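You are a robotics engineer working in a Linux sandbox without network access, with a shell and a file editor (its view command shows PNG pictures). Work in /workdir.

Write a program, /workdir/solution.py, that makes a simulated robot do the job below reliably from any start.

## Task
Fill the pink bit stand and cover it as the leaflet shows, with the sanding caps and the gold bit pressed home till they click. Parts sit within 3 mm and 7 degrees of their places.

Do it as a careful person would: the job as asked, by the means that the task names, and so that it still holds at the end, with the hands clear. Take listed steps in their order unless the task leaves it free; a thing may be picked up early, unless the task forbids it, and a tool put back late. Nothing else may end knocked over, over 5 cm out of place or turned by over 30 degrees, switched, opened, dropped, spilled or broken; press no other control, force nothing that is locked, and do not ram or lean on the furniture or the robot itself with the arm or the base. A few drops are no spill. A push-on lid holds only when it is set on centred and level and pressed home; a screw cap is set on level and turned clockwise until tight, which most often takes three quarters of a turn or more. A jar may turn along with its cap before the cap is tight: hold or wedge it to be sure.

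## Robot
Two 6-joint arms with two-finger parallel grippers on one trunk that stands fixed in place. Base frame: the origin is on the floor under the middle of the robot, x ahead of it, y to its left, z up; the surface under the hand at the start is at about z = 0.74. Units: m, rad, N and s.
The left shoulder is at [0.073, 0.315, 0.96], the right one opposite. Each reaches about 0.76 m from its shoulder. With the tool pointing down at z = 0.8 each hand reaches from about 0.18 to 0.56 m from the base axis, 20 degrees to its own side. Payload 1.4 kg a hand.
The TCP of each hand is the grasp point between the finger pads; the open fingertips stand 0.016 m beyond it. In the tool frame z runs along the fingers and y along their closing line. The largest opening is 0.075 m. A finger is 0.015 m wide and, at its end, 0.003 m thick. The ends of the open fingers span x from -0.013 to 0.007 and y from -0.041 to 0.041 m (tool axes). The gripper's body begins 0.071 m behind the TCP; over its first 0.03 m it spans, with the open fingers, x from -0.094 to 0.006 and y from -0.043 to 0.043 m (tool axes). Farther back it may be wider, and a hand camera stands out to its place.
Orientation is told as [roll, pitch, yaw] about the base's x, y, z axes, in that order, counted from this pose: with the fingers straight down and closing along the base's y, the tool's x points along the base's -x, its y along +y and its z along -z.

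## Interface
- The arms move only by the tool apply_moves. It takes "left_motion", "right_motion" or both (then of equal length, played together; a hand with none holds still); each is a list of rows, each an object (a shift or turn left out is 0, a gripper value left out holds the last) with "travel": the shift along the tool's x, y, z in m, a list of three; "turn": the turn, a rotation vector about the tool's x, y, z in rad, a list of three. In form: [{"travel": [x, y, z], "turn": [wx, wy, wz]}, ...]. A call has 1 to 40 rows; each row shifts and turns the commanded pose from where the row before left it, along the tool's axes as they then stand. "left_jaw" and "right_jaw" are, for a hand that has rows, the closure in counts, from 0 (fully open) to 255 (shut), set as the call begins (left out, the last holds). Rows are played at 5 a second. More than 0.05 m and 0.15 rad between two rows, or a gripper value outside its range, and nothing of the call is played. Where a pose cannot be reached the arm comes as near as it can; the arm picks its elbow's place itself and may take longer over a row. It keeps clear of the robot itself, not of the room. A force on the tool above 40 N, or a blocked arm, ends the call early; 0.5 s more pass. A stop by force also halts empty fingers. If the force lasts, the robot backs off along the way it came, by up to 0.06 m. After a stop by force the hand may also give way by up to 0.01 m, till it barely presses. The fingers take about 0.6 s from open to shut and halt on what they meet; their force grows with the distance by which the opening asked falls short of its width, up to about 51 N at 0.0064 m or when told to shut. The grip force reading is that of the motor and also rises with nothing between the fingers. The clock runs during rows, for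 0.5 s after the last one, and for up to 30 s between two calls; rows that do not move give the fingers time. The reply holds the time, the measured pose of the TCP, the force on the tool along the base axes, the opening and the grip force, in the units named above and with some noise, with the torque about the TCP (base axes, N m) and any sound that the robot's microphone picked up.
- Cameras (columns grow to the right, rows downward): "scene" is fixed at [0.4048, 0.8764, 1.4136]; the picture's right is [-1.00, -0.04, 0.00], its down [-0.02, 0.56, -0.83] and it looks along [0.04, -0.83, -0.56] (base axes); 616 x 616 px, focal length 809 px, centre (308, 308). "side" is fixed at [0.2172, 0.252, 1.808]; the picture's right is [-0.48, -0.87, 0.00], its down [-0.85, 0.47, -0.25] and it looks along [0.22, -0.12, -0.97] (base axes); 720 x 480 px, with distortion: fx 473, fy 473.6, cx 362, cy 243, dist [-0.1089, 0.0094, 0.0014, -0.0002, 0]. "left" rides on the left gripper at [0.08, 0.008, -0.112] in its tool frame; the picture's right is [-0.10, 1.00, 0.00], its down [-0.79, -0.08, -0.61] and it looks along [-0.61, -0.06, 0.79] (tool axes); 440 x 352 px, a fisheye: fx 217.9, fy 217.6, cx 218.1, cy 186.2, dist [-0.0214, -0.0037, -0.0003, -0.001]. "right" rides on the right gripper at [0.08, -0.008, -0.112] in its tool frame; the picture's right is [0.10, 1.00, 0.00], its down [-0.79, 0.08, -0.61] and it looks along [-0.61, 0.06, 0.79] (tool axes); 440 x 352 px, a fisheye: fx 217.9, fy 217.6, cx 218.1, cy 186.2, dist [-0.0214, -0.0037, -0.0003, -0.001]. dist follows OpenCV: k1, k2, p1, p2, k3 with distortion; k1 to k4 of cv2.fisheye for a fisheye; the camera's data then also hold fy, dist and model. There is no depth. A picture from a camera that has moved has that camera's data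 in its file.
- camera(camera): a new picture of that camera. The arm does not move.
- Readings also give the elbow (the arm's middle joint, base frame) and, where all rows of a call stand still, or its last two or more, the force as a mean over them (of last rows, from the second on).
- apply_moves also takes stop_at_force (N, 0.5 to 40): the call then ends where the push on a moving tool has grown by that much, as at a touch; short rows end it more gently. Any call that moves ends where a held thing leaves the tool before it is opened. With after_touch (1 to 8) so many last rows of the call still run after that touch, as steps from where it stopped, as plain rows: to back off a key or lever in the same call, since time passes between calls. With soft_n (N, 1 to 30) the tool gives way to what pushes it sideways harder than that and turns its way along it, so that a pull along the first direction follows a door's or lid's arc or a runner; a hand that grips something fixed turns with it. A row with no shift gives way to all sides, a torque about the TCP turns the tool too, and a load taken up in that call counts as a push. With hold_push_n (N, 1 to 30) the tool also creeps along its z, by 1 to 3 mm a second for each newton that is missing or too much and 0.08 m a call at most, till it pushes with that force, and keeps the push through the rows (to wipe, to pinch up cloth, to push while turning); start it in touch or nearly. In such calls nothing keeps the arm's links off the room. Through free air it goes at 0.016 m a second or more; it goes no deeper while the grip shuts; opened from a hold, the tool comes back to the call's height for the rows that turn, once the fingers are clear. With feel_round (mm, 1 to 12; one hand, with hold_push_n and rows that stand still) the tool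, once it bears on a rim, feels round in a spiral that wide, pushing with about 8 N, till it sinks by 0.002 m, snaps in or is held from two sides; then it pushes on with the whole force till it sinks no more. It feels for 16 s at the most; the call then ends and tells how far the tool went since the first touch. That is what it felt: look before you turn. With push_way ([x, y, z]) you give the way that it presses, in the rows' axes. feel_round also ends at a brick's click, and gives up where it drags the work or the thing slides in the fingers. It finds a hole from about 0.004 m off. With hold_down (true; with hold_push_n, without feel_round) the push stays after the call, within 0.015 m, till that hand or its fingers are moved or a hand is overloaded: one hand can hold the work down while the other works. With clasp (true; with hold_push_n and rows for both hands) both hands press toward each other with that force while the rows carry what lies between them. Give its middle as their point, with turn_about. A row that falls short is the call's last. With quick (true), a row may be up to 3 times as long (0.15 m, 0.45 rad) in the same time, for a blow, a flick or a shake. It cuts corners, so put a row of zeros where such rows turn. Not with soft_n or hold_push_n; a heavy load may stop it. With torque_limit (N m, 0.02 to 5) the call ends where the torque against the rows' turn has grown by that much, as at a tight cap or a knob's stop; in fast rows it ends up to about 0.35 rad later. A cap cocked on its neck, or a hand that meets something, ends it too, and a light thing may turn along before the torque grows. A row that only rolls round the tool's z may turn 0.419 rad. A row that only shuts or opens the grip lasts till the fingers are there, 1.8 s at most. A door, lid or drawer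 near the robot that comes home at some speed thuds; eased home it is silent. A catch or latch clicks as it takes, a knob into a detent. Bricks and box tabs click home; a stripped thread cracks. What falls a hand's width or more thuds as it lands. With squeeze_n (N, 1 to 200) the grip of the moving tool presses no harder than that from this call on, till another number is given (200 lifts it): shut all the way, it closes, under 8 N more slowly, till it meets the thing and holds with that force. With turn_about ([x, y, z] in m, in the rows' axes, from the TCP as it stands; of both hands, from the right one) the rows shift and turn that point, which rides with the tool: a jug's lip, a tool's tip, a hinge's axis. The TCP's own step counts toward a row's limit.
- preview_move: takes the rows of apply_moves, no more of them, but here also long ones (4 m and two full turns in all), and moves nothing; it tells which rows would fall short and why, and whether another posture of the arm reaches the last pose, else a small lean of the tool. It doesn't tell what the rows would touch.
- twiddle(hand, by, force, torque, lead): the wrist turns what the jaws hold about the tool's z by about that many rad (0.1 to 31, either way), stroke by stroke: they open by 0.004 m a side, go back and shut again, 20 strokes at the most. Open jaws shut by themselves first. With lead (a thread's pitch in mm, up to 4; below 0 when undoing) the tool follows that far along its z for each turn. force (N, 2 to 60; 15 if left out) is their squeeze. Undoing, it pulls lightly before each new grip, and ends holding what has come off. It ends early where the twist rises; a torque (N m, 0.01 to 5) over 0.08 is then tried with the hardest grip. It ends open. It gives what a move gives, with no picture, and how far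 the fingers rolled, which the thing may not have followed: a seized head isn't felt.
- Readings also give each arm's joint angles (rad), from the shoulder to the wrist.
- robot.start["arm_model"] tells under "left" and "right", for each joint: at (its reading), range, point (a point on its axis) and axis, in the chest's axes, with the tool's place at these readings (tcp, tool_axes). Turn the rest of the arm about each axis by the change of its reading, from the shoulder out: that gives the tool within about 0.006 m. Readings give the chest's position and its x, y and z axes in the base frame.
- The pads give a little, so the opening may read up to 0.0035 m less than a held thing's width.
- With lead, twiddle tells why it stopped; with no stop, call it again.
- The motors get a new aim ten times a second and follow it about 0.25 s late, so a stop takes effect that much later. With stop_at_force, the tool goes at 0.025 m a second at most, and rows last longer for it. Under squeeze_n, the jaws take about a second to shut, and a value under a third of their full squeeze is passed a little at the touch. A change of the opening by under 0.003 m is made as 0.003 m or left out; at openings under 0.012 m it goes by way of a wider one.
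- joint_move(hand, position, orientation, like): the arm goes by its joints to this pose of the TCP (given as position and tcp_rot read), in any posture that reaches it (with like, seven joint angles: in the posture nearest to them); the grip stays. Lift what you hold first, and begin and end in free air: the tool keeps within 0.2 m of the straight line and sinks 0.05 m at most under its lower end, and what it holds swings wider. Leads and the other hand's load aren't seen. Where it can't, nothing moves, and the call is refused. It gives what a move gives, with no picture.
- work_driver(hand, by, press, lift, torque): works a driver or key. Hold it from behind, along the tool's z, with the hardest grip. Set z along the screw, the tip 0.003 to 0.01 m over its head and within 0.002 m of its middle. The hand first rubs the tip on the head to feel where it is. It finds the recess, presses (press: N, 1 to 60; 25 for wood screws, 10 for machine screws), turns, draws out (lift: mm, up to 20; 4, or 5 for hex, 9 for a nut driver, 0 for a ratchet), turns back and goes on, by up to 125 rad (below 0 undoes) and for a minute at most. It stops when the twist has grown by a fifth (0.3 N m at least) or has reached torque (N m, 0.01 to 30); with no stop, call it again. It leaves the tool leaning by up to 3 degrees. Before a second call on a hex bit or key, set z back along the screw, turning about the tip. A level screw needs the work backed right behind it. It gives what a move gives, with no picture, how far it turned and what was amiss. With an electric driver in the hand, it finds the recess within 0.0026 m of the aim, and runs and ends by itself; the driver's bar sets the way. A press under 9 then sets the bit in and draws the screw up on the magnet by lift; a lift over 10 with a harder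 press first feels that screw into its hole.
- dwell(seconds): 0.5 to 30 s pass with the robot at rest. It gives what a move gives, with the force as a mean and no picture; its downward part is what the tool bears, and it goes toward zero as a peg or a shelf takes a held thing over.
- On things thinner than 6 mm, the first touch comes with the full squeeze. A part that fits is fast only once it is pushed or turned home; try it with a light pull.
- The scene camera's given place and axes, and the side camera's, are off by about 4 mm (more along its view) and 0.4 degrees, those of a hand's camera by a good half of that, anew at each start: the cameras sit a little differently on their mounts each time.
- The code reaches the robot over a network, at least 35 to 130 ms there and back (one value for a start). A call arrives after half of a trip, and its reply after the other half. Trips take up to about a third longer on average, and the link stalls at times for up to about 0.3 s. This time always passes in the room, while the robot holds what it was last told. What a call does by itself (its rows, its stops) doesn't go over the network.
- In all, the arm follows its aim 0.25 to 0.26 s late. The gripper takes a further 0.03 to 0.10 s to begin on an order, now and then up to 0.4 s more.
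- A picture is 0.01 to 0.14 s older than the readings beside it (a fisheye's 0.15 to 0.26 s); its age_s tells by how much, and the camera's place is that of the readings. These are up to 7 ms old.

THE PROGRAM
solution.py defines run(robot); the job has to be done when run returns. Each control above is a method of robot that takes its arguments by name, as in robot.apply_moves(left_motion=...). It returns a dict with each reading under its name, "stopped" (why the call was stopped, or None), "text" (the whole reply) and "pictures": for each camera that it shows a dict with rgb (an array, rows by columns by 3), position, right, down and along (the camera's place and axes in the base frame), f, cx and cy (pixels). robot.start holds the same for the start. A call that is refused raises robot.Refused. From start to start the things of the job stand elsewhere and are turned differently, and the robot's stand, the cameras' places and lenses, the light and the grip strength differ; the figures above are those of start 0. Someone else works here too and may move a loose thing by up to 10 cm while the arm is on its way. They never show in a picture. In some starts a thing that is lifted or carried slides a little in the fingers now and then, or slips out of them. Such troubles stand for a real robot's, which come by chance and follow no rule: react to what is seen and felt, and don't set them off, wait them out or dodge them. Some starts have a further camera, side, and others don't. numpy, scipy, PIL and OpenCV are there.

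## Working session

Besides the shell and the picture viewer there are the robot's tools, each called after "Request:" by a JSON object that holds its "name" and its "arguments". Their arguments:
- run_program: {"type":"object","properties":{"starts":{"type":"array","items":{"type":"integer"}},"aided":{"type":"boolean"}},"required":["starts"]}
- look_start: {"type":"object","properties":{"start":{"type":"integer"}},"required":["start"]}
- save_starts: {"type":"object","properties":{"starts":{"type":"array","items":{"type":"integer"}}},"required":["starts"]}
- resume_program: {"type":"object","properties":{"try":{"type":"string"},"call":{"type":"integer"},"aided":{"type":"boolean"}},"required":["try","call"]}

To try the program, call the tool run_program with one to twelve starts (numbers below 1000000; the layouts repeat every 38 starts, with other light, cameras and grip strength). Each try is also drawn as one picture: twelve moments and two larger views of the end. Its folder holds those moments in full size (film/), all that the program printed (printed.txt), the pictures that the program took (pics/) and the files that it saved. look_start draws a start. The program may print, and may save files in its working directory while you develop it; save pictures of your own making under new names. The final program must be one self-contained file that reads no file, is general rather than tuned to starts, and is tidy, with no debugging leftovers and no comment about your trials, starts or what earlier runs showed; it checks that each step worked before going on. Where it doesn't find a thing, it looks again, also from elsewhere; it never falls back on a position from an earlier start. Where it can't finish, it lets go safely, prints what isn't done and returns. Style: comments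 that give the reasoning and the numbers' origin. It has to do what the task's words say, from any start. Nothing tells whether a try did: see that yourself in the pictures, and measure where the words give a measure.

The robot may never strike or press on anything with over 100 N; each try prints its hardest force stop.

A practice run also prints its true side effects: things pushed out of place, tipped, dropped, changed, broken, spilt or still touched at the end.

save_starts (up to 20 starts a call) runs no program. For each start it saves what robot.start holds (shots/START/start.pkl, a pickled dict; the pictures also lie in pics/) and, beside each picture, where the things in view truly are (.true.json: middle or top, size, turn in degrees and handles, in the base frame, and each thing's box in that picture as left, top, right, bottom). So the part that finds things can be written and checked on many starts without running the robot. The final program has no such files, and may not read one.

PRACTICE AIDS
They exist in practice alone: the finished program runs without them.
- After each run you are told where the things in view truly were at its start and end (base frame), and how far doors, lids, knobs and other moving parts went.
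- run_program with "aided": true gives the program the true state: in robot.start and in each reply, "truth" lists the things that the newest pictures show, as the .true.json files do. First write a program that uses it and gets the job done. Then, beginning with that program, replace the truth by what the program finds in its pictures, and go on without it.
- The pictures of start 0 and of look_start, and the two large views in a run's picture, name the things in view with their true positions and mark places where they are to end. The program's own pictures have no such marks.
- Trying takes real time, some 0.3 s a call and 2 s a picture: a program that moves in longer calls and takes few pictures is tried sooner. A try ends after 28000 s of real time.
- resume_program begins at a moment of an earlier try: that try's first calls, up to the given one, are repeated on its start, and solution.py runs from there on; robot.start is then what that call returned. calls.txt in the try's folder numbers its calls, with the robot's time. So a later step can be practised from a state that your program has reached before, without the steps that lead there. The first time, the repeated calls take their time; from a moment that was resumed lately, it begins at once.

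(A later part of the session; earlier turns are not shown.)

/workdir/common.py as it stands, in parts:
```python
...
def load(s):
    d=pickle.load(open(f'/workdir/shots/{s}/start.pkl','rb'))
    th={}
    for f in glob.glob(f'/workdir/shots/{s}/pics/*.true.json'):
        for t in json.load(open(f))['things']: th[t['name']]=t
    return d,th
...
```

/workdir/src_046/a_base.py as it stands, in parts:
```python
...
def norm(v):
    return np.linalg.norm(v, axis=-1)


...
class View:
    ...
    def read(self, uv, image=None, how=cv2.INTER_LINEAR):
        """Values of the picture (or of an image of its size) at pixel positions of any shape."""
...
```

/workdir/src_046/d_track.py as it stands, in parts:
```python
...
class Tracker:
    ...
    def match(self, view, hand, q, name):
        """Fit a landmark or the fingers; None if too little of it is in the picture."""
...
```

```bash
cd /workdir; cat > t_tray2.py <<'EOF'
import sys,glob,pickle,numpy as np
r='runs/'+sys.argv[1]; last=None
for f in sorted(glob.glob(r+'/views/*.pkl')):
    d=pickle.load(open(f,'rb')); b=d['bodies'].get('tray')
    if b is None: continue
    p=np.r_[b[:2,3]*1000,np.degrees(np.arctan2(b[1,0],b[0,0]))]
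    if last is None or np.abs(p-last).max()>3: print(f[-7:-4],d['call'],p.round(0),end=' | '); last=p
print()
EOF
python t_tray2.py 047_start1002; python t_tray2.py 047_start1000; awk '/===== white 1/{f=1} /===== yellow 1/{f=0} f' runs/047_start1002/log.txt | grep -v "tray share" | cut -c1-190 | head -120
```

```text
001 4 [536. 242.   0.] | 080 307 [529. 241.   2.] | 086 319 [527. 243.   7.] | 101 363 [547. 159.  27.] | 213 818 [548. 155.  27.] | 
001 4 [545. 293.  -0.] | 024 73 [554. 282. -12.] | 025 82 [554. 281. -17.] | 039 129 [551. 284. -20.] | 044 166 [558. 279. -20.] | 045 168 [561. 271. -26.] | 050 185 [556. 271. -27.] | 092 345 [559. 264. -30.] | 107 375 [561. 258. -32.] | 140 475 [558. 255. -33.] | 184 646 [554. 252. -33.] | 199 721 [558. 255. -33.] | 228 829 [547. 226. -19.] | 329 1243 [551. 230. -19.] | 354 1317 [537. 223. -15.] | 
===== white 1 t 456.6
  [v65 look l t call 244]
  [v66 look l ts call 246]
  [v67 look l ts call 248]
  fit white m0.79 [533, 260, 779] [0.0, 0.0, 1.0] err [-1.4  1.  -0.5] tilt 0
options [(np.float64(0.05), 'white', True)]
take white left risk 0.05 slant -18 w 12.0 open 24 z [0.03, -0.31, -0.95] foot [-9.9  0.  36.4] h [27.]
pin 0.14 [-32.6 -33.6 -13.1] [ 0.4  0.6 -0.7]
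  [v68 look r t call 251]
  press [-0.2 -0.8 -5.3] 0.5 0
  press [ 1.8  2.9 -5.6] 1.3 0
  press [ 2.2  4.1 -6.2] 0.9 0
  press [ 1.9  2.1 -6.4] 1.8 0
  press [ 1.7  2.6 -7.3] 5.1 0
  press [ 2.4  1.8 -7.1] 3.8 0
  press [ 1.3  2.6 -8.4] 6.6 0
  press [ 2.1  1.8 -8.4] 8.0 0
  press [ 1.8  2.6 -9. ] 8.1 0
  press [ 2.1  2.8 -9.6] 10.6 0
  press [  1.8   1.8 -10.6] 8.6 0
  press [  1.4   2.2 -11.3] 10.1 0
  press [  1.8   1.5 -11.7] 9.1 0
  press [  1.4   1.9 -12.3] 13.3 0
  press [  1.3   2.1 -12.9] 15.1 0
  press [  2.1   1.5 -13.5] 14.3 0
  press [  0.9   2.4 -13.4] 14.2 0
  press [  0.7   2.3 -13.8] 14.3 0
  press [  2.    0.3 -15.1] 17.9 0
  [v69 look l t call 279]
recheck 0.48 1.0 [ 0.4 -0.8  0. ] ['tray']
miss [ 0.3  0.1 -0.2] push 0.2
  [v70 down l  call 286]
  shut 6 11.1 19.8 [2.6, 1.2, -0.8] t 521.2
  shut 200 10.5 50.1 [1.3, 0.0, 1.0] t 522.7
width 10.5 planned 12.0
  [v71 look l  call 289]
draw t 523 ahead -0.0 drawn 0.0 F [1.3, 0.0, 1.0] pin 13.5 op 10.5 tilt 1.57 true [0.538, 0.259, 0.767] 0 ref [0.571, 0.224, 0.765]
  [v72 look l  call 291]
draw t 531 ahead 0.2 drawn 0.1 F [3.5, 1.2, -1.6] pin 12.5 op 10.5 tilt 0.69 true [0.538, 0.259, 0.767] 1 ref [0.571, 0.224, 0.765]
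  [v73 look l  call 293]
draw t 540 ahead 0.3 drawn 0.7 F [0.0, 0.8, -1.9] pin 13.8 op 10.5 tilt 0.84 true [0.537, 0.26, 0.767] 1 ref [0.57, 0.224, 0.765]
  [v74 look l  call 295]
draw t 548 ahead 0.8 drawn 0.8 F [1.2, 0.1, -3.3] pin 12.8 op 10.5 tilt 1.23 true [0.537, 0.26, 0.768] 1 ref [0.57, 0.224, 0.765]
  [v75 look l  call 297]
draw t 557 ahead 1.2 drawn 1.5 F [1.0, 0.2, -5.7] pin 12.9 op 10.5 tilt 0.64 true [0.537, 0.261, 0.768] 1 ref [0.57, 0.225, 0.765]
  [v76 look l  call 299]
draw t 565 ahead 1.6 drawn 2.3 F [3.0, 0.7, -6.9] pin 12.8 op 10.5 tilt 1.35 true [0.533, 0.262, 0.769] 1 ref [0.568, 0.227, 0.765]
  [v77 look l  call 301]
draw t 574 ahead 1.5 drawn 4.4 F [0.3, 0.0, -9.2] pin 12.8 op 10.5 tilt 0.74 true [0.531, 0.26, 0.769] 1 ref [0.565, 0.226, 0.766]
  [v78 look l  call 303]
draw t 582 ahead 2.0 drawn 6.0 F [0.0, 0.3, -9.3] pin 11.9 op 10.5 tilt 0.15 true [0.529, 0.258, 0.77] 0 ref [0.563, 0.225, 0.765]
  [v79 look l  call 305]
draw t 591 ahead 2.0 drawn 7.0 F [1.8, 0.9, -8.1] pin 12.6 op 10.5 tilt 0.08 true [0.528, 0.258, 0.77] 1 ref [0.563, 0.224, 0.765]
  [v80 look l  call 307]
draw t 599 ahead 2.2 drawn 8.2 F [0.7, -0.7, -10.4] pin 13.9 op 10.5 tilt 0.79 true [0.527, 0.257, 0.771] 1 ref [0.562, 0.225, 0.765]
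  [v81 look l  call 309]
draw t 608 ahead 2.6 drawn 9.4 F [1.6, 0.1, -11.5] pin 12.8 op 10.5 tilt 0.83 true [0.525, 0.257, 0.771] 1 ref [0.561, 0.225, 0.766]
  [v82 look l  call 311]
draw t 616 ahead 2.2 drawn 11.1 F [0.0, -1.3, -9.4] pin 12.8 op 10.5 tilt 0.65 true [0.524, 0.257, 0.772] 1 ref [0.561, 0.226, 0.765]
  [v83 look l  call 313]
draw t 625 ahead 2.4 drawn 12.1 F [1.4, -0.5, -8.7] pin 11.0 op 10.5 tilt 0.65 true [0.524, 0.257, 0.772] 1 ref [0.561, 0.226, 0.765]
  [v84 look l  call 315]
draw t 633 ahead 2.0 drawn 13.4 F [-0.4, -0.4, -10.3] pin 12.2 op 10.5 tilt 0.65 true [0.524, 0.258, 0.773] 1 ref [0.561, 0.227, 0.765]
  [v85 look l  call 317]
draw t 642 ahead 2.6 drawn 14.4 F [-0.4, 0.1, -10.4] pin 13.0 op 10.5 tilt 0.52 true [0.525, 0.259, 0.774] 1 ref [0.562, 0.229, 0.765]
  [v86 look l  call 319]
draw t 650 ahead 2.1 drawn 15.6 F [0.8, -0.3, -9.4] pin 12.0 op 10.5 tilt 0.49 true [0.525, 0.259, 0.774] 1 ref [0.562, 0.229, 0.765]
  [v87 look l  call 321]
draw t 659 ahead 2.2 drawn 16.6 F [-1.4, 0.3, -11.3] pin 13.2 op 10.5 tilt 0.5 true [0.526, 0.26, 0.775] 1 ref [0.563, 0.23, 0.766]
  [v88 look l  call 323]
draw t 667 ahead 2.3 drawn 17.3 F [0.3, -0.1, -11.6] pin 13.0 op 10.5 tilt 0.4 true [0.526, 0.26, 0.776] 1 ref [0.563, 0.23, 0.765]
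  [v89 look l  call 325]
draw t 676 ahead 2.0 drawn 18.3 F [2.7, -0.2, -10.8] pin 12.9 op 10.5 tilt 0.82 true [0.526, 0.26, 0.776] 1 ref [0.563, 0.23, 0.765]
  [v90 look l  call 327]
draw t 684 ahead 2.1 drawn 18.7 F [2.4, 0.0, -11.1] pin 12.6 op 10.5 tilt 0.72 true [0.526, 0.26, 0.777] 1 ref [0.563, 0.23, 0.765]
  [v91 look l  call 329]
draw t 693 ahead 2.3 drawn 19.4 F [-1.6, -0.8, -9.7] pin 12.7 op 10.5 tilt 0.83 true [0.527, 0.26, 0.778] 1 ref [0.564, 0.231, 0.765]
  [v92 look l  call 331]
draw t 701 ahead 2.2 drawn 20.5 F [0.6, 0.1, -12.0] pin 12.8 op 10.5 tilt 0.69 true [0.527, 0.26, 0.778] 1 ref [0.564, 0.231, 0.766]
  [v93 look l  call 333]
draw t 710 ahead 2.6 drawn 20.8 F [3.8, -1.4, -12.4] pin 12.5 op 10.5 tilt 0.79 true [0.527, 0.26, 0.779] 1 ref [0.564, 0.23, 0.765]
  [v94 look l  call 335]
draw t 718 ahead 2.5 drawn 21.5 F [-3.4, -0.2, -10.4] pin 12.9 op 10.5 tilt 0.61 true [0.527, 0.26, 0.78] 1 ref [0.564, 0.23, 0.765]
  [v95 look l  call 337]
draw t 727 ahead 0.4 drawn 37.2 F [2.5, 0.7, -1.3] pin 12.6 op 10.8 tilt 0.69 true [0.535, 0.25, 0.795] 3 ref [0.564, 0.23, 0.765]
  [v96 look l  call 339]
draw t 735 ahead -0.2 drawn 41.0 F [2.8, 0.7, -1.2] pin 13.8 op 10.8 tilt 0.98 true [0.536, 0.251, 0.799] 3 ref [0.564, 0.23, 0.765]
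  aim off right 43 8.5
  aim off right 54 8.7
  [v97 gauge r  call 348]
  gauge white 0.75 foot shift [ 6.1 -0.  10.4] swing 3
goal risk 0.02 slant -15
  [v98 look l s call 350]
  [v99 look l s call 352]
!!!!! SETBACK a straight move is out of reach
lay white left risk 0.10 slant -15 w 11.8 open 18 z [0.55, -0.53, -0.65] foot [-3.8 -0.  46.8] h [10.7]
  [v100 look l  call 355]
  shut 200 0.1 40.5 [0.3, -0.2, -2.5] t 786.8
```

```bash
cd /workdir; for f in runs/04[4-7]*/log.txt; do awk -v f=$f '/^=====/{h=$2" "$3; pin=0} /^pin/{pin=1} /aim off/{ if($4>30) print f, h, "pin",pin, $3,$4,$5}' $f; done; grep -h "aim off" runs/04[4-7]*/log.txt | awk '{print int($4/5)*5}' | sort -n | uniq -c
```

```text
runs/045_start4/log.txt medium mandrel pin 1 right 37 7.4
runs/045_start4/log.txt medium mandrel pin 1 right 38 7.5
runs/046_start3/log.txt orange 1 pin 1 right 32 7.0
runs/047_start1000/log.txt small mandrel pin 1 right 45 9.4
runs/047_start1000/log.txt small mandrel pin 1 right 61 9.6
runs/047_start1001/log.txt purple 1 pin 1 right 41 8.5
runs/047_start1001/log.txt purple 1 pin 1 right 46 8.5
runs/047_start1002/log.txt white 1 pin 1 right 43 8.5
runs/047_start1002/log.txt white 1 pin 1 right 54 8.7
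      2 15
    130 20
     21 25
      1 30
      2 35
      2 40
      2 45
      1 50
      1 60
```

```bash
cd /workdir; awk '/===== green 1/{f=1} /===== orange 1/{f=0} f' runs/047_start1000/log.txt | grep -v "tray share" | cut -c1-190 | head -60;  awk '/===== green 2/{f=1} /===== orange 2/{f=0} f' runs/047_start1000/log.txt | grep -v "tray share\|  press\|\[v" | cut -c1-190 | head -60; awk '/===== green 3/{f=1} /===== yellow 1/{f=0} f' runs/047_start1000/log.txt | grep -v "tray share\|  press\|\[v" | cut -c1-150 | head -70
```

```text
===== green 1 t 86.3
  [v17 look l st call 38]
  [v18 look l st call 40]
  [v19 look l t call 42]
  fit green m0.82 [504, 235, 779] [0.0, 0.0, 1.0] err [-2.4  0.   0.3] tilt 2
options [(np.float64(0.02), 'green', True)]
take green left risk 0.02 slant 4 w 12.0 open 35 z [0.07, 0.01, -1.0] foot [ 2.5  0.  37.8] h [26.8]
pin 0.35 [-17.5   1.  -27. ] [ 0.7  0.5 -0.5]
  [v20 look r t call 45]
  press [-0.4 -0.3 -6.4] 2.4 0
  press [ 0.7  0.7 -7.3] 3.6 0
  press [ 1.7  1.6 -8. ] 5.5 0
  press [ 1.8  1.6 -8.3] 4.9 0
  press [ 1.7  1.9 -8.7] 6.1 0
  press [ 2.   1.4 -9. ] 4.9 0
  press [ 1.5  1.8 -9.8] 7.2 0
  press [  1.8   1.2 -10.2] 8.0 0
  press [  2.    1.  -10.7] 10.4 0
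  press [  1.7   1.2 -11.2] 10.5 0
  press [  1.1   1.3 -11.5] 9.1 0
  press [  1.1   1.4 -13. ] 17.1 0
  [v21 look l st call 64]
recheck 0.73 1.0 [0.4 0.8 0. ] ['stand', 'tray']
miss [ 0.   0.2 -0.5] push 2.6
  [v22 down l  call 68]
  shut 6 11.7 4.1 [-0.9, -0.2, -2.8] t 150.2
  shut 200 11.4 56.1 [0.7, -0.6, 0.7] t 151.7
width 11.4 planned 12.0
  [v23 look l  call 71]
draw t 152 ahead 0.0 drawn 0.0 F [0.7, -0.6, 0.7] pin 15.7 op 11.4 tilt 0.65 true [0.498, 0.233, 0.767] 4 ref [0.578, 0.26, 0.765]
  [v24 look l  call 73]
draw t 160 ahead -0.2 drawn 2.1 F [1.0, -1.3, -4.6] pin 14.5 op 10.8 tilt 0.35 true [0.496, 0.233, 0.772] 3 ref [0.577, 0.255, 0.765]
   << 74 ['stopped in row 2 (left hand): the held thing left the tool; the commanded pose is now the measured one'] stopped in row 2 (left hand): the held thing left the tool; the commanded 
!!!!! SETBACK the left arm stopped: stopped in row 2 (left hand): the held thing left the tool; the commanded pose is now the measured one
!!!!! SETBACK the green has to be taken anew
===== green 2 t 272.7
  fit green m0.81 [496, 244, 779] [0.0, 0.0, 1.0] err [-2.  -1.2 -0.6] tilt 1
  fit red m0.66 [516, 278, 778] [0.0, 0.0, 1.0] err [-2.5 -0.7 -0.1] tilt 0
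  fit small cap m0.53 [479, 262, 753] [0.0, 0.0, 1.0] err [-2.5 -1.1 -0.2] tilt 0
  fit medium cap m0.52 [490, 273, 755] [0.0, 0.0, 1.0] err [-3.  -1.3 -0. ] tilt 0
  fit gold m0.71 [536, 235, 778] [0.0, 0.0, 1.0] 
options [(np.float64(0.03), 'green', True)]
take green left risk 0.03 slant 10 w 12.0 open 32 z [0.15, -0.11, -0.98] foot [ 6.4  0.  37.6] h [26.6]
pin 0.35 [-23.9   8.  -27.2] [ 0.7  0.4 -0.5]
recheck 0.76 1.0 [-0.8  0.8  0. ] ['tray', 'stand']
miss [-0.1  0.1  0.3] push -0.2
  shut 6 11.7 2.0 [-0.2, 0.5, -0.6] t 336.9
  shut 200 10.2 55.4 [1.0, 0.6, 0.3] t 338.4
width 10.2 planned 12.0
draw t 338 ahead 0.0 drawn 0.0 F [1.0, 0.6, 0.3] pin 13.9 op 10.2 tilt 0.87 true [0.498, 0.237, 0.767] 0 ref [0.577, 0.252, 0.766]
draw t 347 ahead 0.0 drawn -0.1 F [-0.8, 0.3, -0.7] pin 12.6 op 10.8 tilt 0.4 true [0.496, 0.237, 0.767] 3 ref [0.576, 0.241, 0.766]
draw t 355 ahead -0.0 drawn 0.4 F [-0.4, 1.1, -3.4] pin 12.8 op 10.8 tilt 0.47 true [0.495, 0.238, 0.767] 2 ref [0.575, 0.242, 0.766]
draw t 364 ahead -0.4 drawn 1.9 F [-1.3, 0.8, -6.6] pin 10.8 op 10.8 tilt 0.78 true [0.493, 0.238, 0.767] 3 ref [0.573, 0.241, 0.765]
draw t 372 ahead 0.4 drawn 2.0 F [-0.5, 0.5, -6.0] pin 12.0 op 10.8 tilt 0.38 true [0.493, 0.238, 0.767] 4 ref [0.573, 0.243, 0.766]
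draw t 381 ahead 0.8 drawn 2.1 F [-1.5, 0.5, -4.3] pin 12.0 op 10.2 tilt 0.15 true [0.491, 0.24, 0.767] 4 ref [0.572, 0.244, 0.766]
draw t 389 ahead 0.9 drawn 3.2 F [-1.3, 0.5, -5.3] pin 11.8 op 10.2 tilt 0.24 true [0.491, 0.241, 0.767] 3 ref [0.57, 0.245, 0.766]
   << 177 ['stopped in row 11 (left hand): the held thing left the tool; the commanded pose is now the measured one'] stopped in row 11 (left hand): the held thing left the tool; the command
!!!!! SETBACK the left arm stopped: stopped in row 11 (left hand): the held thing left the tool; the commanded pose is now the measured one
!!!!! SETBACK the green has to be taken anew
===== green 3 t 636.3
  fit green m0.85 [498, 239, 779] [0.0, 0.0, 1.0] err [-1.9 -0.  -0.5] tilt 1
options [(np.float64(0.03), 'green', True)]
take green left risk 0.03 slant -7 w 12.0 open 27 z [0.03, -0.11, -0.99] foot [-5.2  0.  37. ] h [26.7]
pin 0.3 [ 49.6 -28.  -11.8] [ 0.4  0.8 -0.5]
recheck 0.65 1.0 [-0.4 -0.   0. ] ['tray']
miss [-0.  -0.2  0.2] push 1.8
  shut 6 11.4 4.4 [1.5, 0.1, 0.9] t 693.0
  shut 200 10.5 55.7 [3.4, 0.8, 1.3] t 694.6
width 10.5 planned 12.0
draw t 695 ahead 0.0 drawn 0.0 F [3.4, 0.8, 1.3] pin 12.7 op 10.5 tilt 0.6 true [0.494, 0.233, 0.767] 1 ref [0.575, 0.236, 0.766]
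draw t 703 ahead 0.3 drawn -0.0 F [2.4, -1.2, -0.5] pin 13.9 op 10.5 tilt 0.6 true [0.494, 0.233, 0.767] 1 ref [0.575, 0.236, 0.766]
draw t 712 ahead 0.2 drawn 0.4 F [0.1, -0.5, -2.1] pin 12.7 op 10.5 tilt 0.41 true [0.494, 0.233, 0.767] 1 ref [0.575, 0.236, 0.766]
draw t 720 ahead 0.1 drawn 1.8 F [-1.5, 0.7, -1.1] pin 11.4 op 10.8 tilt 0.3 true [0.491, 0.232, 0.767] 1 ref [0.574, 0.232, 0.766]
draw t 729 ahead -0.2 drawn 3.0 F [0.2, -0.2, 0.4] pin 10.5 op 10.8 tilt 0.55 true [0.489, 0.23, 0.768] 1 ref [0.573, 0.228, 0.765]
draw t 737 ahead -0.5 drawn 4.9 F [0.6, -2.4, -0.7] pin 9.1 op 10.8 tilt 0.52 true [0.489, 0.228, 0.77] 1 ref [0.572, 0.228, 0.766]
draw t 746 ahead -0.2 drawn 6.7 F [-2.2, 3.1, 8.2] pin 10.0 op 10.8 tilt 0.75 true [0.489, 0.228, 0.772] 0 ref [0.573, 0.227, 0.765]
draw t 754 ahead -1.2 drawn 9.2 F [-1.5, -0.8, 2.4] pin 10.2 op 10.8 tilt 0.65 true [0.49, 0.228, 0.774] 0 ref [0.574, 0.227, 0.765]
draw t 763 ahead -0.3 drawn 8.6 F [0.4, -0.5, 1.9] pin 9.4 op 10.8 tilt 0.57 true [0.489, 0.229, 0.775] 0 ref [0.573, 0.227, 0.765]
draw t 771 ahead -0.4 drawn 9.5 F [-4.1, 2.5, 3.8] pin 9.7 op 10.2 tilt 0.4 true [0.488, 0.229, 0.776] 0 ref [0.573, 0.227, 0.765]
draw t 780 ahead 0.1 drawn 9.1 F [0.0, 0.8, 2.3] pin 9.5 op 10.2 tilt 0.48 true [0.485, 0.228, 0.775] 1 ref [0.573, 0.227, 0.765]
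draw t 788 ahead -0.1 drawn 9.3 F [-0.2, 0.4, 1.0] pin 9.6 op 10.2 tilt 0.33 true [0.482, 0.228, 0.775] 2 ref [0.573, 0.227, 0.765]
draw t 797 ahead 0.3 drawn 9.2 F [-3.3, 1.3, -0.6] pin 9.5 op 10.2 tilt 0.45 true [0.48, 0.228, 0.775] 2 ref [0.575, 0.227, 0.765]
draw t 805 ahead 0.4 drawn 9.1 F [-3.1, 1.3, 0.2] pin 9.3 op 10.2 tilt 0.41 true [0.48, 0.23, 0.775] 2 ref [0.575, 0.227, 0.765]
draw t 814 ahead 0.5 drawn 9.4 F [0.4, 0.9, -1.5] pin 10.2 op 10.2 tilt 0.29 true [0.481, 0.23, 0.775] 2 ref [0.575, 0.227, 0.765]
draw t 822 ahead 0.0 drawn 10.3 F [0.9, 0.5, -1.3] pin 10.0 op 10.2 tilt 0.22 true [0.481, 0.231, 0.776] 2 ref [0.575, 0.227, 0.765]
draw t 831 ahead 0.1 drawn 11.2 F [1.6, 0.8, -1.8] pin 10.3 op 10.2 tilt 0.26 true [0.482, 0.231, 0.777] 2 ref [0.575, 0.227, 0.765]
draw t 839 ahead 0.9 drawn 10.9 F [-0.8, 0.1, -1.3] pin 9.1 op 10.2 tilt 0.62 true [0.482, 0.232, 0.777] 2 ref [0.575, 0.227, 0.765]
draw t 848 ahead 0.5 drawn 12.1 F [0.2, 1.1, -1.9] pin 8.1 op 10.2 tilt 0.16 true [0.483, 0.232, 0.778] 2 ref [0.575, 0.227, 0.765]
draw t 856 ahead 0.1 drawn 13.1 F [-1.3, 0.9, -1.6] pin 10.2 op 10.2 tilt 0.28 true [0.483, 0.233, 0.779] 2 ref [0.575, 0.227, 0.765]
draw t 865 ahead -0.0 drawn 14.3 F [2.3, 0.6, -1.3] pin 9.4 op 10.2 tilt 0.32 true [0.483, 0.233, 0.78] 2 ref [0.575, 0.227, 0.765]
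draw t 873 ahead 0.4 drawn 15.4 F [0.3, 1.8, -1.5] pin 9.8 op 10.2 tilt 0.32 true [0.483, 0.233, 0.781] 2 ref [0.575, 0.227, 0.765]
draw t 882 ahead 0.9 drawn 15.8 F [-1.4, 0.7, -2.4] pin 9.6 op 10.2 tilt 0.34 true [0.483, 0.233, 0.782] 2 ref [0.575, 0.227, 0.765]
draw t 890 ahead 0.2 drawn 18.6 F [-0.4, -0.3, -1.1] pin 10.3 op 10.5 tilt 0.21 true [0.491, 0.232, 0.784] 1 ref [0.575, 0.227, 0.765]
draw t 899 ahead 0.3 drawn 19.4 F [1.9, -0.4, -0.4] pin 9.2 op 10.5 tilt 0.08 true [0.491, 0.232, 0.785] 1 ref [0.575, 0.227, 0.765]
draw t 907 ahead 0.2 drawn 20.8 F [0.3, 0.1, -1.1] pin 9.9 op 10.5 tilt 0.21 true [0.492, 0.231, 0.787] 1 ref [0.575, 0.227, 0.765]
draw t 916 ahead -0.2 drawn 21.8 F [2.4, -0.6, 0.6] pin 8.9 op 10.5 tilt 0.17 true [0.492, 0.231, 0.787] 1 ref [0.575, 0.227, 0.765]
draw t 924 ahead 0.2 drawn 23.1 F [1.4, 0.3, -0.2] pin 9.7 op 10.5 tilt 0.29 true [0.493, 0.231, 0.789] 1 ref [0.575, 0.227, 0.765]
draw t 933 ahead -0.0 drawn 23.9 F [1.0, 0.4, -0.4] pin 10.7 op 10.5 tilt 0.17 true [0.493, 0.231, 0.789] 1 ref [0.575, 0.227, 0.765]
draw t 941 ahead -0.2 drawn 24.7 F [-0.3, 0.5, -0.9] pin 10.2 op 10.5 tilt 0.21 true [0.493, 0.231, 0.79] 1 ref [0.575, 0.227, 0.765]
draw t 950 ahead -0.1 drawn 25.6 F [1.8, -0.2, -0.6] pin 9.3 op 10.5 tilt 0.38 true [0.493, 0.231, 0.791] 1 ref [0.575, 0.227, 0.765]
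draw t 958 ahead 0.3 drawn 26.1 F [1.5, -0.5, 0.1] pin 9.7 op 10.5 tilt 0.36 true [0.493, 0.231, 0.792] 1 ref [0.575, 0.227, 0.765]
draw t 967 ahead -0.1 drawn 27.2 F [0.8, -0.2, -1.5] pin 9.1 op 10.5 tilt 0.37 true [0.493, 0.231, 0.793] 1 ref [0.575, 0.227, 0.765]
draw t 975 ahead 0.0 drawn 28.0 F [2.0, -0.1, -0.5] pin 9.9 op 10.5 tilt 0.35 true [0.493, 0.231, 0.794] 1 ref [0.575, 0.227, 0.765]
draw t 984 ahead 0.2 drawn 29.0 F [1.6, 0.6, -0.8] pin 10.4 op 10.5 tilt 0.28 true [0.493, 0.231, 0.795] 1 ref [0.575, 0.227, 0.765]
draw t 992 ahead 0.5 drawn 29.7 F [2.1, 0.2, -0.7] pin 10.1 op 10.5 tilt 0.43 true [0.493, 0.231, 0.796] 1 ref [0.575, 0.227, 0.765]
draw t 1001 ahead 0.1 drawn 30.6 F [2.7, -0.7, -1.0] pin 10.4 op 10.5 tilt 0.41 true [0.493, 0.231, 0.796] 1 ref [0.575, 0.227, 0.765]
draw t 1009 ahead 0.0 drawn 31.8 F [0.7, 0.6, -0.1] pin 10.0 op 10.5 tilt 0.36 true [0.494, 0.231, 0.798] 1 ref [0.575, 0.227, 0.765]
draw t 1018 ahead -0.3 drawn 33.3 F [1.8, -0.7, -1.1] pin 10.0 op 10.5 tilt 0.17 true [0.493, 0.23, 0.799] 1 ref [0.575, 0.227, 0.765]
draw t 1026 ahead -0.1 drawn 33.6 F [1.7, 0.2, -0.7] pin 9.2 op 10.5 tilt 0.32 true [0.493, 0.23, 0.799] 1 ref [0.575, 0.227, 0.765]
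draw t 1035 ahead -0.1 drawn 34.9 F [0.7, 1.4, -1.2] pin 9.9 op 10.5 tilt 0.24 true [0.494, 0.23, 0.8] 1 ref [0.575, 0.227, 0.765]
draw t 1043 ahead 0.1 drawn 35.1 F [2.6, -0.1, -0.1] pin 9.7 op 10.5 tilt 0.24 true [0.493, 0.23, 0.801] 1 ref [0.575, 0.227, 0.765]
draw t 1052 ahead -0.2 drawn 36.7 F [0.7, 0.1, -1.1] pin 8.9 op 10.5 tilt 0.38 true [0.493, 0.23, 0.802] 1 ref [0.575, 0.227, 0.765]
draw t 1060 ahead 0.3 drawn 37.2 F [0.1, 1.4, -1.9] pin 8.7 op 10.5 tilt 0.31 true [0.493, 0.23, 0.803] 1 ref [0.575, 0.227, 0.765]
draw t 1069 ahead 0.1 drawn 38.3 F [0.1, -1.1, -1.1] pin 10.2 op 10.5 tilt 0.27 true [0.493, 0.23, 0.804] 1 ref [0.575, 0.227, 0.765]
draw t 1077 ahead -0.4 drawn 39.8 F [1.7, -0.4, -0.9] pin 10.0 op 10.5 tilt 0.34 true [0.493, 0.23, 0.805] 1 ref [0.575, 0.227, 0.765]
draw t 1086 ahead -0.4 drawn 41.2 F [2.8, 0.5, -0.5] pin 10.2 op 10.5 tilt 0.3 true [0.492, 0.229, 0.806] 1 ref [0.575, 0.227, 0.765]
  gauge green 0.9 foot shift [6.9 0.  1.9] swing 0
goal risk 0.0 slant -7
poke [ 0.1 -0.3] [ 0.8 -2.3] [-0.6 -1.1] depth 4.3 lag 4.0 push 5.7 
poke [ 0.3 -0. ] [0.6 0. ] [-0.5 -0.3] depth 6.3 lag 4.7 push 7.5 
poke [ 1.1 -0.5] [ 1.4 -0.5] [1.  0.1] depth 8.7 lag 2.3 push 0.4 
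seat green 0.73 0.63 2.52 [ 0.4  0.8 -1.7] 1
```

```bash
cd /workdir; cat > t_tray3.py <<'EOF'
import sys,glob,pickle,re,numpy as np
def pose(r,k):
    b=pickle.load(open(f'{r}/views/{k:03d}.pkl','rb'))['bodies']['tray']; return np.r_[b[:2,3]*1000,np.degrees(np.arctan2(b[1,0],b[0,0]))]
for r in sorted(sum((glob.glob('runs/'+a+'_*') for a in sys.argv[1:]),[])):
    L=open(r+'/log.txt').read().splitlines(); v=0; ev=[]; cur=None
    for l in L:
        m=re.match(r'  \[v(\d+) (\w+) \w (\w*)',l)
        if m:
            v=int(m[1])
            if cur and cur.get('over') and 't' in m[3]: cur['after']=v; ev.append(cur); cur=None
            elif cur and m[2]=='down': cur['down']=v
        if l.startswith('pin '): cur={'before':v,'pin':l,'n':0}
        if cur and l.startswith('draw'): cur.setdefault('first',v); cur['last']=v; cur['n']+=1
        if cur and l.startswith('====='): cur['over']=1
    for e in ev:
        if 'first' not in e: continue
        p0=pose(r,e['before']); d=np.array(re.findall(r'-?\d+\.?\d*',e['pin'])[1:3],float)
        f=lambda k:(lambda p:f'{np.linalg.norm(p[:2]):3.0f}mm {p[2]:4.0f}d')(pose(r,e[k])-p0)
        print(r[5:].ljust(14),f'pin dist {np.linalg.norm(d):3.0f} n {e["n"]:3d} | down',f('down'),'| first',f('first'),'| last',f('last'),'| after',f('after'))
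EOF
OMP_NUM_THREADS=1 python t_tray3.py 044 045 046 047
```

```text
044_start10    pin dist  45 n  22 | down   0mm   -0d | first   0mm   -0d | last   0mm   -0d | after  22mm    2d
044_start12    pin dist  55 n  12 | down   0mm   -0d | first   0mm   -0d | last   0mm   -0d | after   2mm    4d
044_start12    pin dist  56 n 157 | down   0mm    0d | first   0mm    0d | last   0mm    0d | after   2mm    7d
044_start13    pin dist  46 n  24 | down   0mm   -0d | first   0mm   -0d | last   0mm   -0d | after  21mm    6d
044_start14    pin dist  44 n  27 | down   0mm   -0d | first   0mm   -0d | last   0mm   -0d | after  35mm   17d
044_start2     pin dist  49 n  24 | down   0mm   -0d | first   0mm   -0d | last   0mm   -0d | after  13mm    2d
044_start28    pin dist  50 n  25 | down   0mm   -0d | first   0mm   -0d | last   0mm   -0d | after   2mm   -5d
044_start28    pin dist  46 n  26 | down   0mm    0d | first   0mm    0d | last   0mm    0d | after   2mm    0d
044_start3     pin dist  49 n   3 | down   0mm   -0d | first   0mm   -0d | last   0mm   -0d | after   2mm    9d
044_start3     pin dist  49 n  11 | down   0mm   -0d | first   0mm   -0d | last   0mm   -0d | after   4mm   -2d
044_start3     pin dist  52 n  17 | down   0mm   -0d | first   0mm   -0d | last   0mm   -0d | after  52mm    1d
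044_start35    pin dist  79 n   2 | down   0mm   -0d | first   0mm   -0d | last   0mm   -0d | after   8mm   -8d
044_start35    pin dist  79 n  13 | down   0mm    0d | first   0mm    0d | last   0mm    0d | after   5mm   -5d
044_start35    pin dist 105 n  11 | down   3mm    2d | first   3mm    2d | last   3mm    2d | after  10mm    3d
044_start5     pin dist  46 n  26 | down   0mm   -0d | first   0mm   -0d | last   0mm   -0d | after  26mm    5d
045_start12    pin dist  18 n  11 | down   0mm   -0d | first   0mm   -0d | last   0mm   -0d | after 444mm   -0d
045_start12    pin dist  46 n  10 | down   0mm    0d | first   0mm    0d | last   0mm    0d | after   9mm   -1d
045_start12    pin dist  35 n  10 | down   5mm   -1d | first   5mm   -1d | last   5mm   -1d | after  11mm   -0d
045_start12    pin dist  47 n   7 | down   1mm   -0d | first   1mm   -0d | last   1mm   -0d | after   8mm    2d
045_start20    pin dist  36 n  18 | down   0mm   -0d | first   0mm   -0d | last   0mm   -0d | after   8mm  -13d
045_start21    pin dist  39 n  11 | down   0mm    0d | first   0mm    0d | last   0mm    0d | after  13mm   25d
045_start21    pin dist  56 n  10 | down   0mm   -0d | first   0mm   -0d | last   0mm   -0d | after   7mm    3d
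045_start21    pin dist  48 n  11 | down   2mm   -0d | first   2mm   -0d | last   2mm   -0d | after   4mm    0d
045_start21    pin dist  45 n  10 | down   1mm    0d | first   1mm    0d | last   1mm    0d | after   5mm    2d
045_start4     pin dist  47 n  10 | down   1mm   -0d | first   1mm   -0d | last   1mm   -0d | after  21mm    3d
045_start6     pin dist  47 n  25 | down   0mm    0d | first   0mm    0d | last   0mm    0d | after   2mm   -1d
045_start6     pin dist  49 n  24 | down   0mm   -0d | first   0mm   -0d | last   0mm   -0d | after   7mm    2d
046_start12    pin dist  47 n  19 | down   0mm   -0d | first   0mm   -0d | last  11mm   12d | after  12mm   13d
046_start26    pin dist  62 n  22 | down   0mm    0d | first   0mm    0d | last   4mm    7d | after  27mm    5d
046_start3     pin dist  56 n  26 | down   2mm   -0d | first   2mm   -0d | last   5mm    8d | after  28mm    2d
046_start31    pin dist  70 n  30 | down   0mm    0d | first   0mm    0d | last  10mm    4d | after  11mm    4d
046_start33    pin dist  42 n  32 | down   0mm   -0d | first   0mm   -0d | last   5mm   -0d | after  15mm    7d
046_start34    pin dist  49 n  29 | down   0mm   -0d | first   0mm   -0d | last   6mm  -14d | after   7mm   -9d
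047_start1000  pin dist  18 n   2 | down   0mm   -0d | first   0mm   -0d | last  13mm  -12d | after  15mm  -17d
047_start1000  pin dist  25 n   7 | down   0mm   -0d | first   0mm   -0d | last  15mm   -6d | after  14mm   -7d
047_start1000  pin dist  57 n  47 | down   0mm    0d | first   0mm    0d | last  13mm   -5d | after  16mm   -6d
047_start1000  pin dist  48 n  18 | down   4mm   -0d | first   4mm   -0d | last   4mm   -0d | after  29mm   14d
047_start1000  pin dist  45 n  18 | down   4mm   -0d | first   4mm   -0d | last   4mm   -0d | after  11mm    4d
047_start1001  pin dist  46 n  31 | down   0mm   -0d | first   0mm   -0d | last   7mm    5d | after  10mm   10d
047_start1002  pin dist  47 n  26 | down   0mm   -0d | first   0mm   -0d | last   8mm    7d | after  84mm   27d
```

```bash
cd /workdir; cat src/b_arm.py; cat src/a_base.py
```

```text
from a_base import *


# ---------------------------------------------------------------- the arms
# Lengths and ranges are those of robot.start["arm_model"]. Both arms are built alike: a turn about
# the upright, three pitch joints, a yaw joint and a roll, whose axis passes 44 mm beside the TCP.

SHOULDER = {"left": np.array([0.06, 0.3, 0.96]), "right": np.array([0.06, -0.3, 0.96])}
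UPPER_ARM, FOREARM, FOREARM_RISE, WRIST, HAND, HAND_OFFSET = 0.264, 0.245, 0.06, 0.074, 0.1663, 0.044
JOINT_AXES = (2, 1, 1, 1, 2, 0)
ELBOW_KINK = np.arctan2(FOREARM_RISE, FOREARM)
LOW_LIMIT = np.array([-2.0, -1.536, ELBOW_KINK + 0.2 - np.pi / 2, -1.536, -1.536, -2.06])
HIGH_LIMIT = np.array([2.0, 1.75, 1.48, 1.536, 1.536, 2.06])       # any lower, the upper arm would meet the plinth


def spin(axis, angles):
    """Frames turned about one of their own axes, for an array of angles."""
    M = np.zeros(np.shape(angles) + (4, 4))
    a, b = (axis + 1) % 3, (axis + 2) % 3
    M[..., axis, axis] = M[..., 3, 3] = 1
    M[..., a, a] = M[..., b, b] = np.cos(angles)
    M[..., b, a] = np.sin(angles)
    M[..., a, b] = -M[..., b, a]
    return M


def twist_slopes(M, point):
    """Shift of a point and turn (world axes) for each of the six small motions of frame M."""
    R = M[:3, :3]
    return np.block([[R, cross(R.T, point - M[:3, 3]).T], [np.zeros((3, 3)), R]])


class Arm:
    """Kinematics of one arm, as its motors read it and as it truly is. The difference is a small
    motion ahead of each joint, one at the TCP and one at the camera's mount."""

    def __init__(self, hand):
        self.shoulder = SHOULDER[hand]
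        steps = (self.shoulder, (0.02, 0, 0), (0, 0, UPPER_ARM), (FOREARM, 0, FOREARM_RISE), (WRIST, 0, 0), (0, 0, 0))
        self.links = [frame(None, p) for p in steps] + [frame(rot(EY * np.pi / 2), (HAND, 0, -HAND_OFFSET))]
        self.mount = np.eye(4)             # the camera in the tool's frame, as it is given
        self.set_errors(np.zeros(48))

    def set_errors(self, x):
        small = [nudge(v) for v in x.reshape(8, 6)]
        self.true_links = [link @ e for link, e in zip(self.links, small)]
        self.true_mount = self.mount @ small[7]

    def chain(self, q, links):
        """The frames ahead of the six joints, then the tool's. q may hold many postures."""
        frames = [links[0]]
        for i, axis in enumerate(JOINT_AXES):
            frames.append(frames[-1] @ spin(axis, q[..., i]) @ links[i + 1])
        return frames

    def read_pose(self, q):
        return self.chain(q, self.links)[-1]

    def pose(self, q):
        return self.chain(q, self.true_links)[-1]

    def jacobian(self, q, point):
        frames = self.chain(q, self.true_links)
        return np.stack([twist_slopes(M, point)[:, 3 + axis] for M, axis in zip(frames, JOINT_AXES)], 1)

    def read_angles(self, M):
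        """The posture (elbow up) in which the motors read the pose M."""
        x, z = M[..., :3, 0], M[..., :3, 2]
        w = M[..., :3, 3] - HAND * z - HAND_OFFSET * x - self.shoulder
        base = np.arctan2(w[..., 1], w[..., 0])
        R = spin(2, -base)[..., :3, :3] @ M[..., :3, :3]
        pitch = np.arctan2(-R[..., 2, 2], R[..., 0, 2])
        yaw = np.arcsin(np.clip(R[..., 1, 2], -1, 1))
        R = (spin(2, -yaw) @ spin(1, -pitch))[..., :3, :3] @ R
        roll = np.arctan2(R[..., 1, 0], -R[..., 2, 0])
        out = np.hypot(w[..., 0], w[..., 1]) - 0.02 - WRIST * np.cos(pitch)
        up = w[..., 2] + WRIST * np.sin(pitch)
        fore = np.hypot(FOREARM, FOREARM_RISE)
        bend = np.arccos(np.clip((out * out + up * up - UPPER_ARM ** 2 - fore ** 2) / (2 * UPPER_ARM * fore), -1, 1))
        lean = np.arctan2(out, up) - np.arctan2(fore * np.sin(bend), UPPER_ARM + fore * np.cos(bend))
        elbow = bend + ELBOW_KINK - np.pi / 2
        return np.stack([base, lean, elbow, pitch - lean - elbow, yaw, roll], -1)

    def angles(self, M, passes=4):
        """The posture in which the tool truly has the pose M; each pass gains a digit."""
        q = self.read_angles(M)
        for _ in range(passes):
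            q = self.read_angles(self.read_pose(q) @ np.linalg.inv(self.pose(q)) @ M)
        return q


def leeway(q):
    """Least distance of a posture from the joints' limits; negative if it is out of reach."""
    return np.minimum(q - LOW_LIMIT, HIGH_LIMIT - q).min(-1)


def limited(q, present):
    """Postures held within the limits. A joint that has sagged beyond its own is not jerked back. What
    the elbow cannot stretch is shared by its neighbours, so that the hand falls short and does not dip."""
    low, high = np.minimum(LOW_LIMIT + 0.01, present), np.maximum(HIGH_LIMIT - 0.01, present)
    return np.clip(q + np.maximum(low[2] - q[..., 2:3], 0) * (0, -0.5, 1, -0.5, 0, 0), low, high)


def reading_pose(reply, hand):
    roll, pitch, yaw = reply[hand + "_tcp_rot"]
    return frame(rot(UP * yaw) @ rot(EY * pitch) @ rot(EX * roll) @ DOWN_POSE, reply[hand + "_position"])


# ---------------------------------------------------------------- the shape of a hand
# From the robot's data and from pictures that one hand took of the other. A finger is a wedge:
# straight on the camera's side, flaring on the other, and thicker toward its root.

TIP, FINGER_EDGE, WIDE_OPEN = 0.016, 0.0065, 0.075
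FINGER_Z = np.array([-0.071, -0.052, -0.046, -0.033, -0.012, 0.004, TIP])
FINGER_FLARE = np.array([-0.094, -0.094, -0.072, -0.050, -0.030, -0.016, -0.003])
FINGER_THICK = np.array([0.030, 0.027, 0.023, 0.0165, 0.0075, 0.0046, 0.0025])
HAND_BOXES = [Box((-0.094, -0.050, -0.100), (0.007, 0.050, -0.062)),      # body
              Box((-0.076, -0.032, -0.200), (-0.012, 0.032, -0.100)),     # motor and roll joint
              Box((-0.012, -0.010, -0.130), (0.070, 0.010, -0.112)),      # camera's boom
              Box((0.070, -0.020, -0.137), (0.102, 0.020, -0.103))]       # camera
# A rougher cover of the same, to keep the two arms apart: x, y, z and radius.
HAND_BALLS = np.array([(-3, 0, 0, 20), (-15, 0, -28, 35), (-15, 25, -70, 42), (-15, -25, -70, 42), (-70, 25, -72, 42),
                       (-70, -25, -72, 42), (-44, 0, -125, 48), (-44, 0, -170, 50), (30, 0, -121, 25),
                       (86, 0, -120, 31)]) * MM


def within_pad(p):
    """How far points (tool frame) lie inside the fingers' side view; 0.7 is the cosine of the flare."""
    x, z = p[..., 0], p[..., 2]
    return np.minimum(np.minimum(FINGER_EDGE - x, TIP - z), 0.7 * (x - np.interp(z, FINGER_Z, FINGER_FLARE)))


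def finger_distance(p, opening):
    """Signed distance of points (tool frame) from the nearer finger."""
    y, z = np.abs(p[..., 1]) - opening / 2, p[..., 2]
    a = np.maximum(-within_pad(p), FINGER_Z[0] - z)
    b = np.maximum(-y, 0.95 * (y - np.interp(z, FINGER_Z, FINGER_THICK)))
    return np.hypot(np.maximum(a, 0), np.maximum(b, 0)) + np.minimum(np.maximum(a, b), 0)


def hand_distance(p, opening):
    d = finger_distance(p, opening)
    behind = p[..., 2] < -0.02
    d[behind] = np.min([d[behind]] + [box.distance(p[behind]) for box in HAND_BOXES], 0)
    return d


def shut_hand():
    """Points on the edges of a shut hand, dense at the fingertips, and how each moves as it opens."""
    rows = []
    for z in (TIP, 0.012, 0.007, 0.001, -0.005, -0.012, -0.022, -0.033, -0.046, -0.052):
        flare, thick = np.interp(z, FINGER_Z, FINGER_FLARE), np.interp(z, FINGER_Z, FINGER_THICK)
        rows += [(x, side * y, z, side / 2) for x in np.linspace(flare, FINGER_EDGE, 3)
                 for y in (0, thick) for side in (-1, 1)]
    for box in HAND_BOXES:
        xs, ys, zs = np.linspace(box.low, box.high, 3).T
        rows += [(x, y, z, 0) for x in xs for y in ys for z in zs]
    rows = np.array(rows)
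    return rows[:, :3], rows[:, 3:] * EY


SHUT_HAND, HAND_SPREAD = shut_hand()


def hand_points(opening):
    return SHUT_HAND + np.asarray(opening)[..., None, None] * HAND_SPREAD
import copy

import cv2
import numpy as np
from scipy import ndimage
from scipy.optimize import linear_sum_assignment

MM = 0.001
DEG = np.pi / 180
TABLE = 0.74                       # height of the table top; the world frame is tied to it
EX, EY, UP = np.eye(3)
HANDS = ("left", "right")
OTHER = {"left": "right", "right": "left"}
DOWN_POSE = np.diag([-1.0, 1.0, -1.0])   # tool axes when roll, pitch and yaw read zero
RANDOM = np.random.default_rng(0)


# ---------------------------------------------------------------- geometry

def unit(v):
    v = np.asarray(v, float)
    return v / np.maximum(np.linalg.norm(v, axis=-1, keepdims=True), 1e-12)


def norm(v):
    return np.linalg.norm(v, axis=-1)


def cross(a, b):
    """np.cross without its overhead, which dominates on arrays as small as these."""
    a, b = np.asarray(a, float), np.asarray(b, float)
    return a[..., [1, 2, 0]] * b[..., [2, 0, 1]] - a[..., [2, 0, 1]] * b[..., [1, 2, 0]]


def rot(v):
    return cv2.Rodrigues(np.array(v, float))[0]


def rotvec(R):
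    v = 0.5 * np.array([R[2, 1] - R[1, 2], R[0, 2] - R[2, 0], R[1, 0] - R[0, 1]])
    s, c = np.sqrt(v @ v), 0.5 * (R[0, 0] + R[1, 1] + R[2, 2] - 1)
    if c < -0.99:
        return cv2.Rodrigues(np.ascontiguousarray(R))[0].ravel()
    return v * (np.arctan2(s, c) / s) if s > 1e-12 else v


def angle(a, b):
    return np.arctan2(norm(cross(a, b)), np.sum(np.multiply(a, b), -1))


def turn_onto(a, b):
    """The least rotation that takes direction a to direction b."""
    return rot(unit(cross(a, b)) * angle(a, b))


def across(axis):
    """Two unit vectors square to an axis and to each other."""
    u = unit(cross(axis, EX if abs(axis[0]) < 0.8 else EY))
    return u, cross(axis, u)


def frame(R=None, p=(0, 0, 0)):
    M = np.eye(4)
    if R is not None:
        M[:3, :3] = R
    M[:3, 3] = p
    return M


def flat_frame(x, y, yaw):
    """Frame of a thing that stands on the table."""
    return frame(rot(UP * yaw), (x, y, TABLE))


def inverse(M):
    return frame(M[:3, :3].T, -M[:3, :3].T @ M[:3, 3])


def carry(M, points):
    return np.asarray(points, float) @ M[:3, :3].T + M[:3, 3]


def shifted(M, d):
    return frame(M[:3, :3], M[:3, 3] + d)


def nudge(v):
    """Small motion from six numbers: shift, then rotation vector."""
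    return frame(rot(v[3:]), v[:3])


def twist(M):
    """The six numbers of a small motion."""
    return np.r_[M[:3, 3], rotvec(M[:3, :3])]


def blend(A, B, t):
    turn = rotvec(A[:3, :3].T @ B[:3, :3])
    return frame(A[:3, :3] @ rot(turn * t), A[:3, 3] + (B[:3, 3] - A[:3, 3]) * t)


def gap(A, B):
    """Distance and angle between two poses."""
    return norm(A[:3, 3] - B[:3, 3]), norm(rotvec(A[:3, :3].T @ B[:3, :3]))


def alike(A, B):
    """Whether two frames differ by no more than a landmark's do from picture to picture."""
    distance, turn = gap(A, B)
    return distance < 6 * MM and turn < 4 * DEG


def circle(n):
    a = (np.arange(n) + 0.5) * 2 * np.pi / n
    return np.stack([np.cos(a), np.sin(a), 0 * a], 1)


def grid(xs, ys, z):
    return np.stack(np.broadcast_arrays(np.asarray(xs)[:, None], np.asarray(ys)[None, :], z), -1)


class Box:
    """A box given by two corners in a frame of its own."""

    def __init__(self, low, high, colour=None, M=np.eye(4)):
        self.low, self.high = np.array(low, float), np.array(high, float)
        self.colour, self.M = colour, M

    def at(self, M):
        return Box(self.low, self.high, self.colour, M @ self.M)

    def local(self, points):
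        return (points - self.M[:3, 3]) @ self.M[:3, :3]

    def corners(self):
        pick = np.array([[i, j, k] for i in (0, 1) for j in (0, 1) for k in (0, 1)])
        return carry(self.M, np.where(pick, self.high, self.low))

    def distance(self, points):
        """Signed distance, negative inside."""
        p = self.local(points)
        d = np.maximum(self.low - p, p - self.high)
        return norm(np.maximum(d, 0)) + np.minimum(d.max(-1), 0)

    def entry(self, eye, points):
        """Where the sight lines to the points enter the box (1 = at the point), inf if never."""
        o = self.local(eye)
        d = self.local(points) - o
        d = np.where(np.abs(d) < 1e-9, 1e-9, d)
        a, b = (self.low - o) / d, (self.high - o) / d
        near, far = np.minimum(a, b).max(-1), np.maximum(a, b).min(-1)
        return np.where((near < far) & (far > 0), near, np.inf)


# ---------------------------------------------------------------- pictures

WOOD = np.array([165.0, 135.0, 102.0])   # every picture is balanced to show the table like this
FISHEYE_RIM = 1.03                       # radius of the lit part of a hand's picture, in focal lengths


class View:
    """One picture with its lens, its corrected pose and the pixels that show the room."""

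    def __init__(self, camera, picture):
        self.camera = camera
        self.raw = picture["rgb"]
        self.rgb = self.raw.astype(np.float32)
        self.focal = np.array([picture["f"], picture.get("fy", picture["f"])], float)
        self.centre = np.array([picture["cx"], picture["cy"]], float)
        self.model, self.dist = picture.get("model"), picture.get("dist")
        axes = np.array([picture["right"], picture["down"], picture["along"]], float).T
        u, _, vt = np.linalg.svd(axes)
        self.told = frame(u @ vt, picture["position"])
        self.pose = self.told
        self.free = np.zeros(self.raw.shape[:2], np.uint8)
        self.free[2:-2, 2:-2] = 1
        if self.model == "fisheye":        # its picture is round, and black in the corners
            v, u = np.indices(self.free.shape)
            self.free[np.hypot(u - self.centre[0], v - self.centre[1]) > FISHEYE_RIM * self.focal[0]] = 0
        self.marks = []                    # the landmarks that gave its pose
        self.shared = {}                   # images derived from it, made when first needed

    @property
    def eye(self):
        return self.pose[:3, 3]

    def seen_from(self, M):
        """The same picture, with its pose given in the frame M."""
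        view = copy.copy(self)
        view.pose = inverse(M) @ self.pose
        return view

    def lens(self, c):
        """Pixels of points given in the camera's frame."""
        if self.model == "fisheye":
            r = np.maximum(np.hypot(c[..., 0], c[..., 1]), 1e-9)
            t = np.minimum(np.arctan2(r, c[..., 2]), 1.6)
            t2, k = t * t, self.dist
            xy = c[..., :2] * (t * (1 + t2 * (k[0] + t2 * (k[1] + t2 * (k[2] + t2 * k[3])))) / r)[..., None]
        else:
            xy = c[..., :2] / np.maximum(c[..., 2:], 1e-3)
        return xy * self.focal + self.centre

    def project(self, points):
        return self.lens((points - self.eye) @ self.pose[:3, :3])

    def rays(self, uv):
        """Unit sight lines of pixels, in the world's axes."""
        xy = (np.asarray(uv, float) - self.centre) / self.focal
        if self.model != "fisheye":
            c = unit(np.concatenate([xy, np.ones_like(xy[..., :1])], -1))
        else:
            bent = np.maximum(norm(xy), 1e-9)
            t, k = bent, self.dist
            for _ in range(5):
                t2 = np.minimum(t * t, 2.5)
                t = bent / (1 + t2 * (k[0] + t2 * (k[1] + t2 * (k[2] + t2 * k[3]))))
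            c = np.concatenate([xy * (np.sin(t) / bent)[..., None], np.cos(t)[..., None]], -1)
        return c @ self.pose[:3, :3].T

    def scale(self, points):
        """Pixels per metre at these points."""
        return self.focal[0] / norm(points - self.eye)

    def read(self, uv, image=None, how=cv2.INTER_LINEAR):
        """Values of the picture (or of an image of its size) at pixel positions of any shape."""
        image = self.rgb if image is None else image
        flat = np.asarray(uv, np.float32).reshape(-1, 2)
        n, width = len(flat), min(max(len(flat), 1), 4096)      # remap takes no longer rows
        padded = np.zeros((max(-(-n // width), 1) * width, 2), np.float32)
        padded[:n] = flat
        out = cv2.remap(image, padded.reshape(-1, width, 2), None, how)
        return out.reshape((-1,) + image.shape[2:])[:n].reshape(np.shape(uv)[:-1] + image.shape[2:])

    def shows(self, uv):
        return self.read(uv, self.free, cv2.INTER_NEAREST) > 0

    def without(self, clouds, margin):
        """The same picture, less the convex hulls of some point clouds widened by some pixels."""
        view = copy.copy(self)
        view.free = self.free.copy()
        for points in clouds:
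            c = (points - self.eye) @ self.pose[:3, :3]
            uv = self.lens(c[c[:, 2] > 0.1 * norm(c)])
            if len(uv) >= 3:
                hull = cv2.convexHull(np.round(np.clip(uv, -3000, 3000)).astype(np.int32))
                cv2.fillConvexPoly(view.free, hull, 0)
                if margin:
                    cv2.polylines(view.free, [hull], True, 0, 2 * margin)
        return view

    def balance(self, last_gain):
        """Take out colour cast and exposure, with the bare wood as the reference."""
        uv = self.project(grid(np.arange(0.24, 0.66, 0.006), np.arange(-0.5, 0.55, 0.006), TABLE))
        c = self.read(uv[self.shows(uv)])
        wood = c[(c[:, 0] > 1.02 * c[:, 1]) & (c[:, 0] < 1.45 * c[:, 1]) & (c[:, 1] > 1.1 * c[:, 2])
                 & (c[:, 0] > 60) & (c[:, 0] < 250)]
        gain = WOOD / np.median(wood, 0) if len(wood) > 200 else last_gain
        self.rgb = self.raw.astype(np.float32) * gain.astype(np.float32)
        return gain
```

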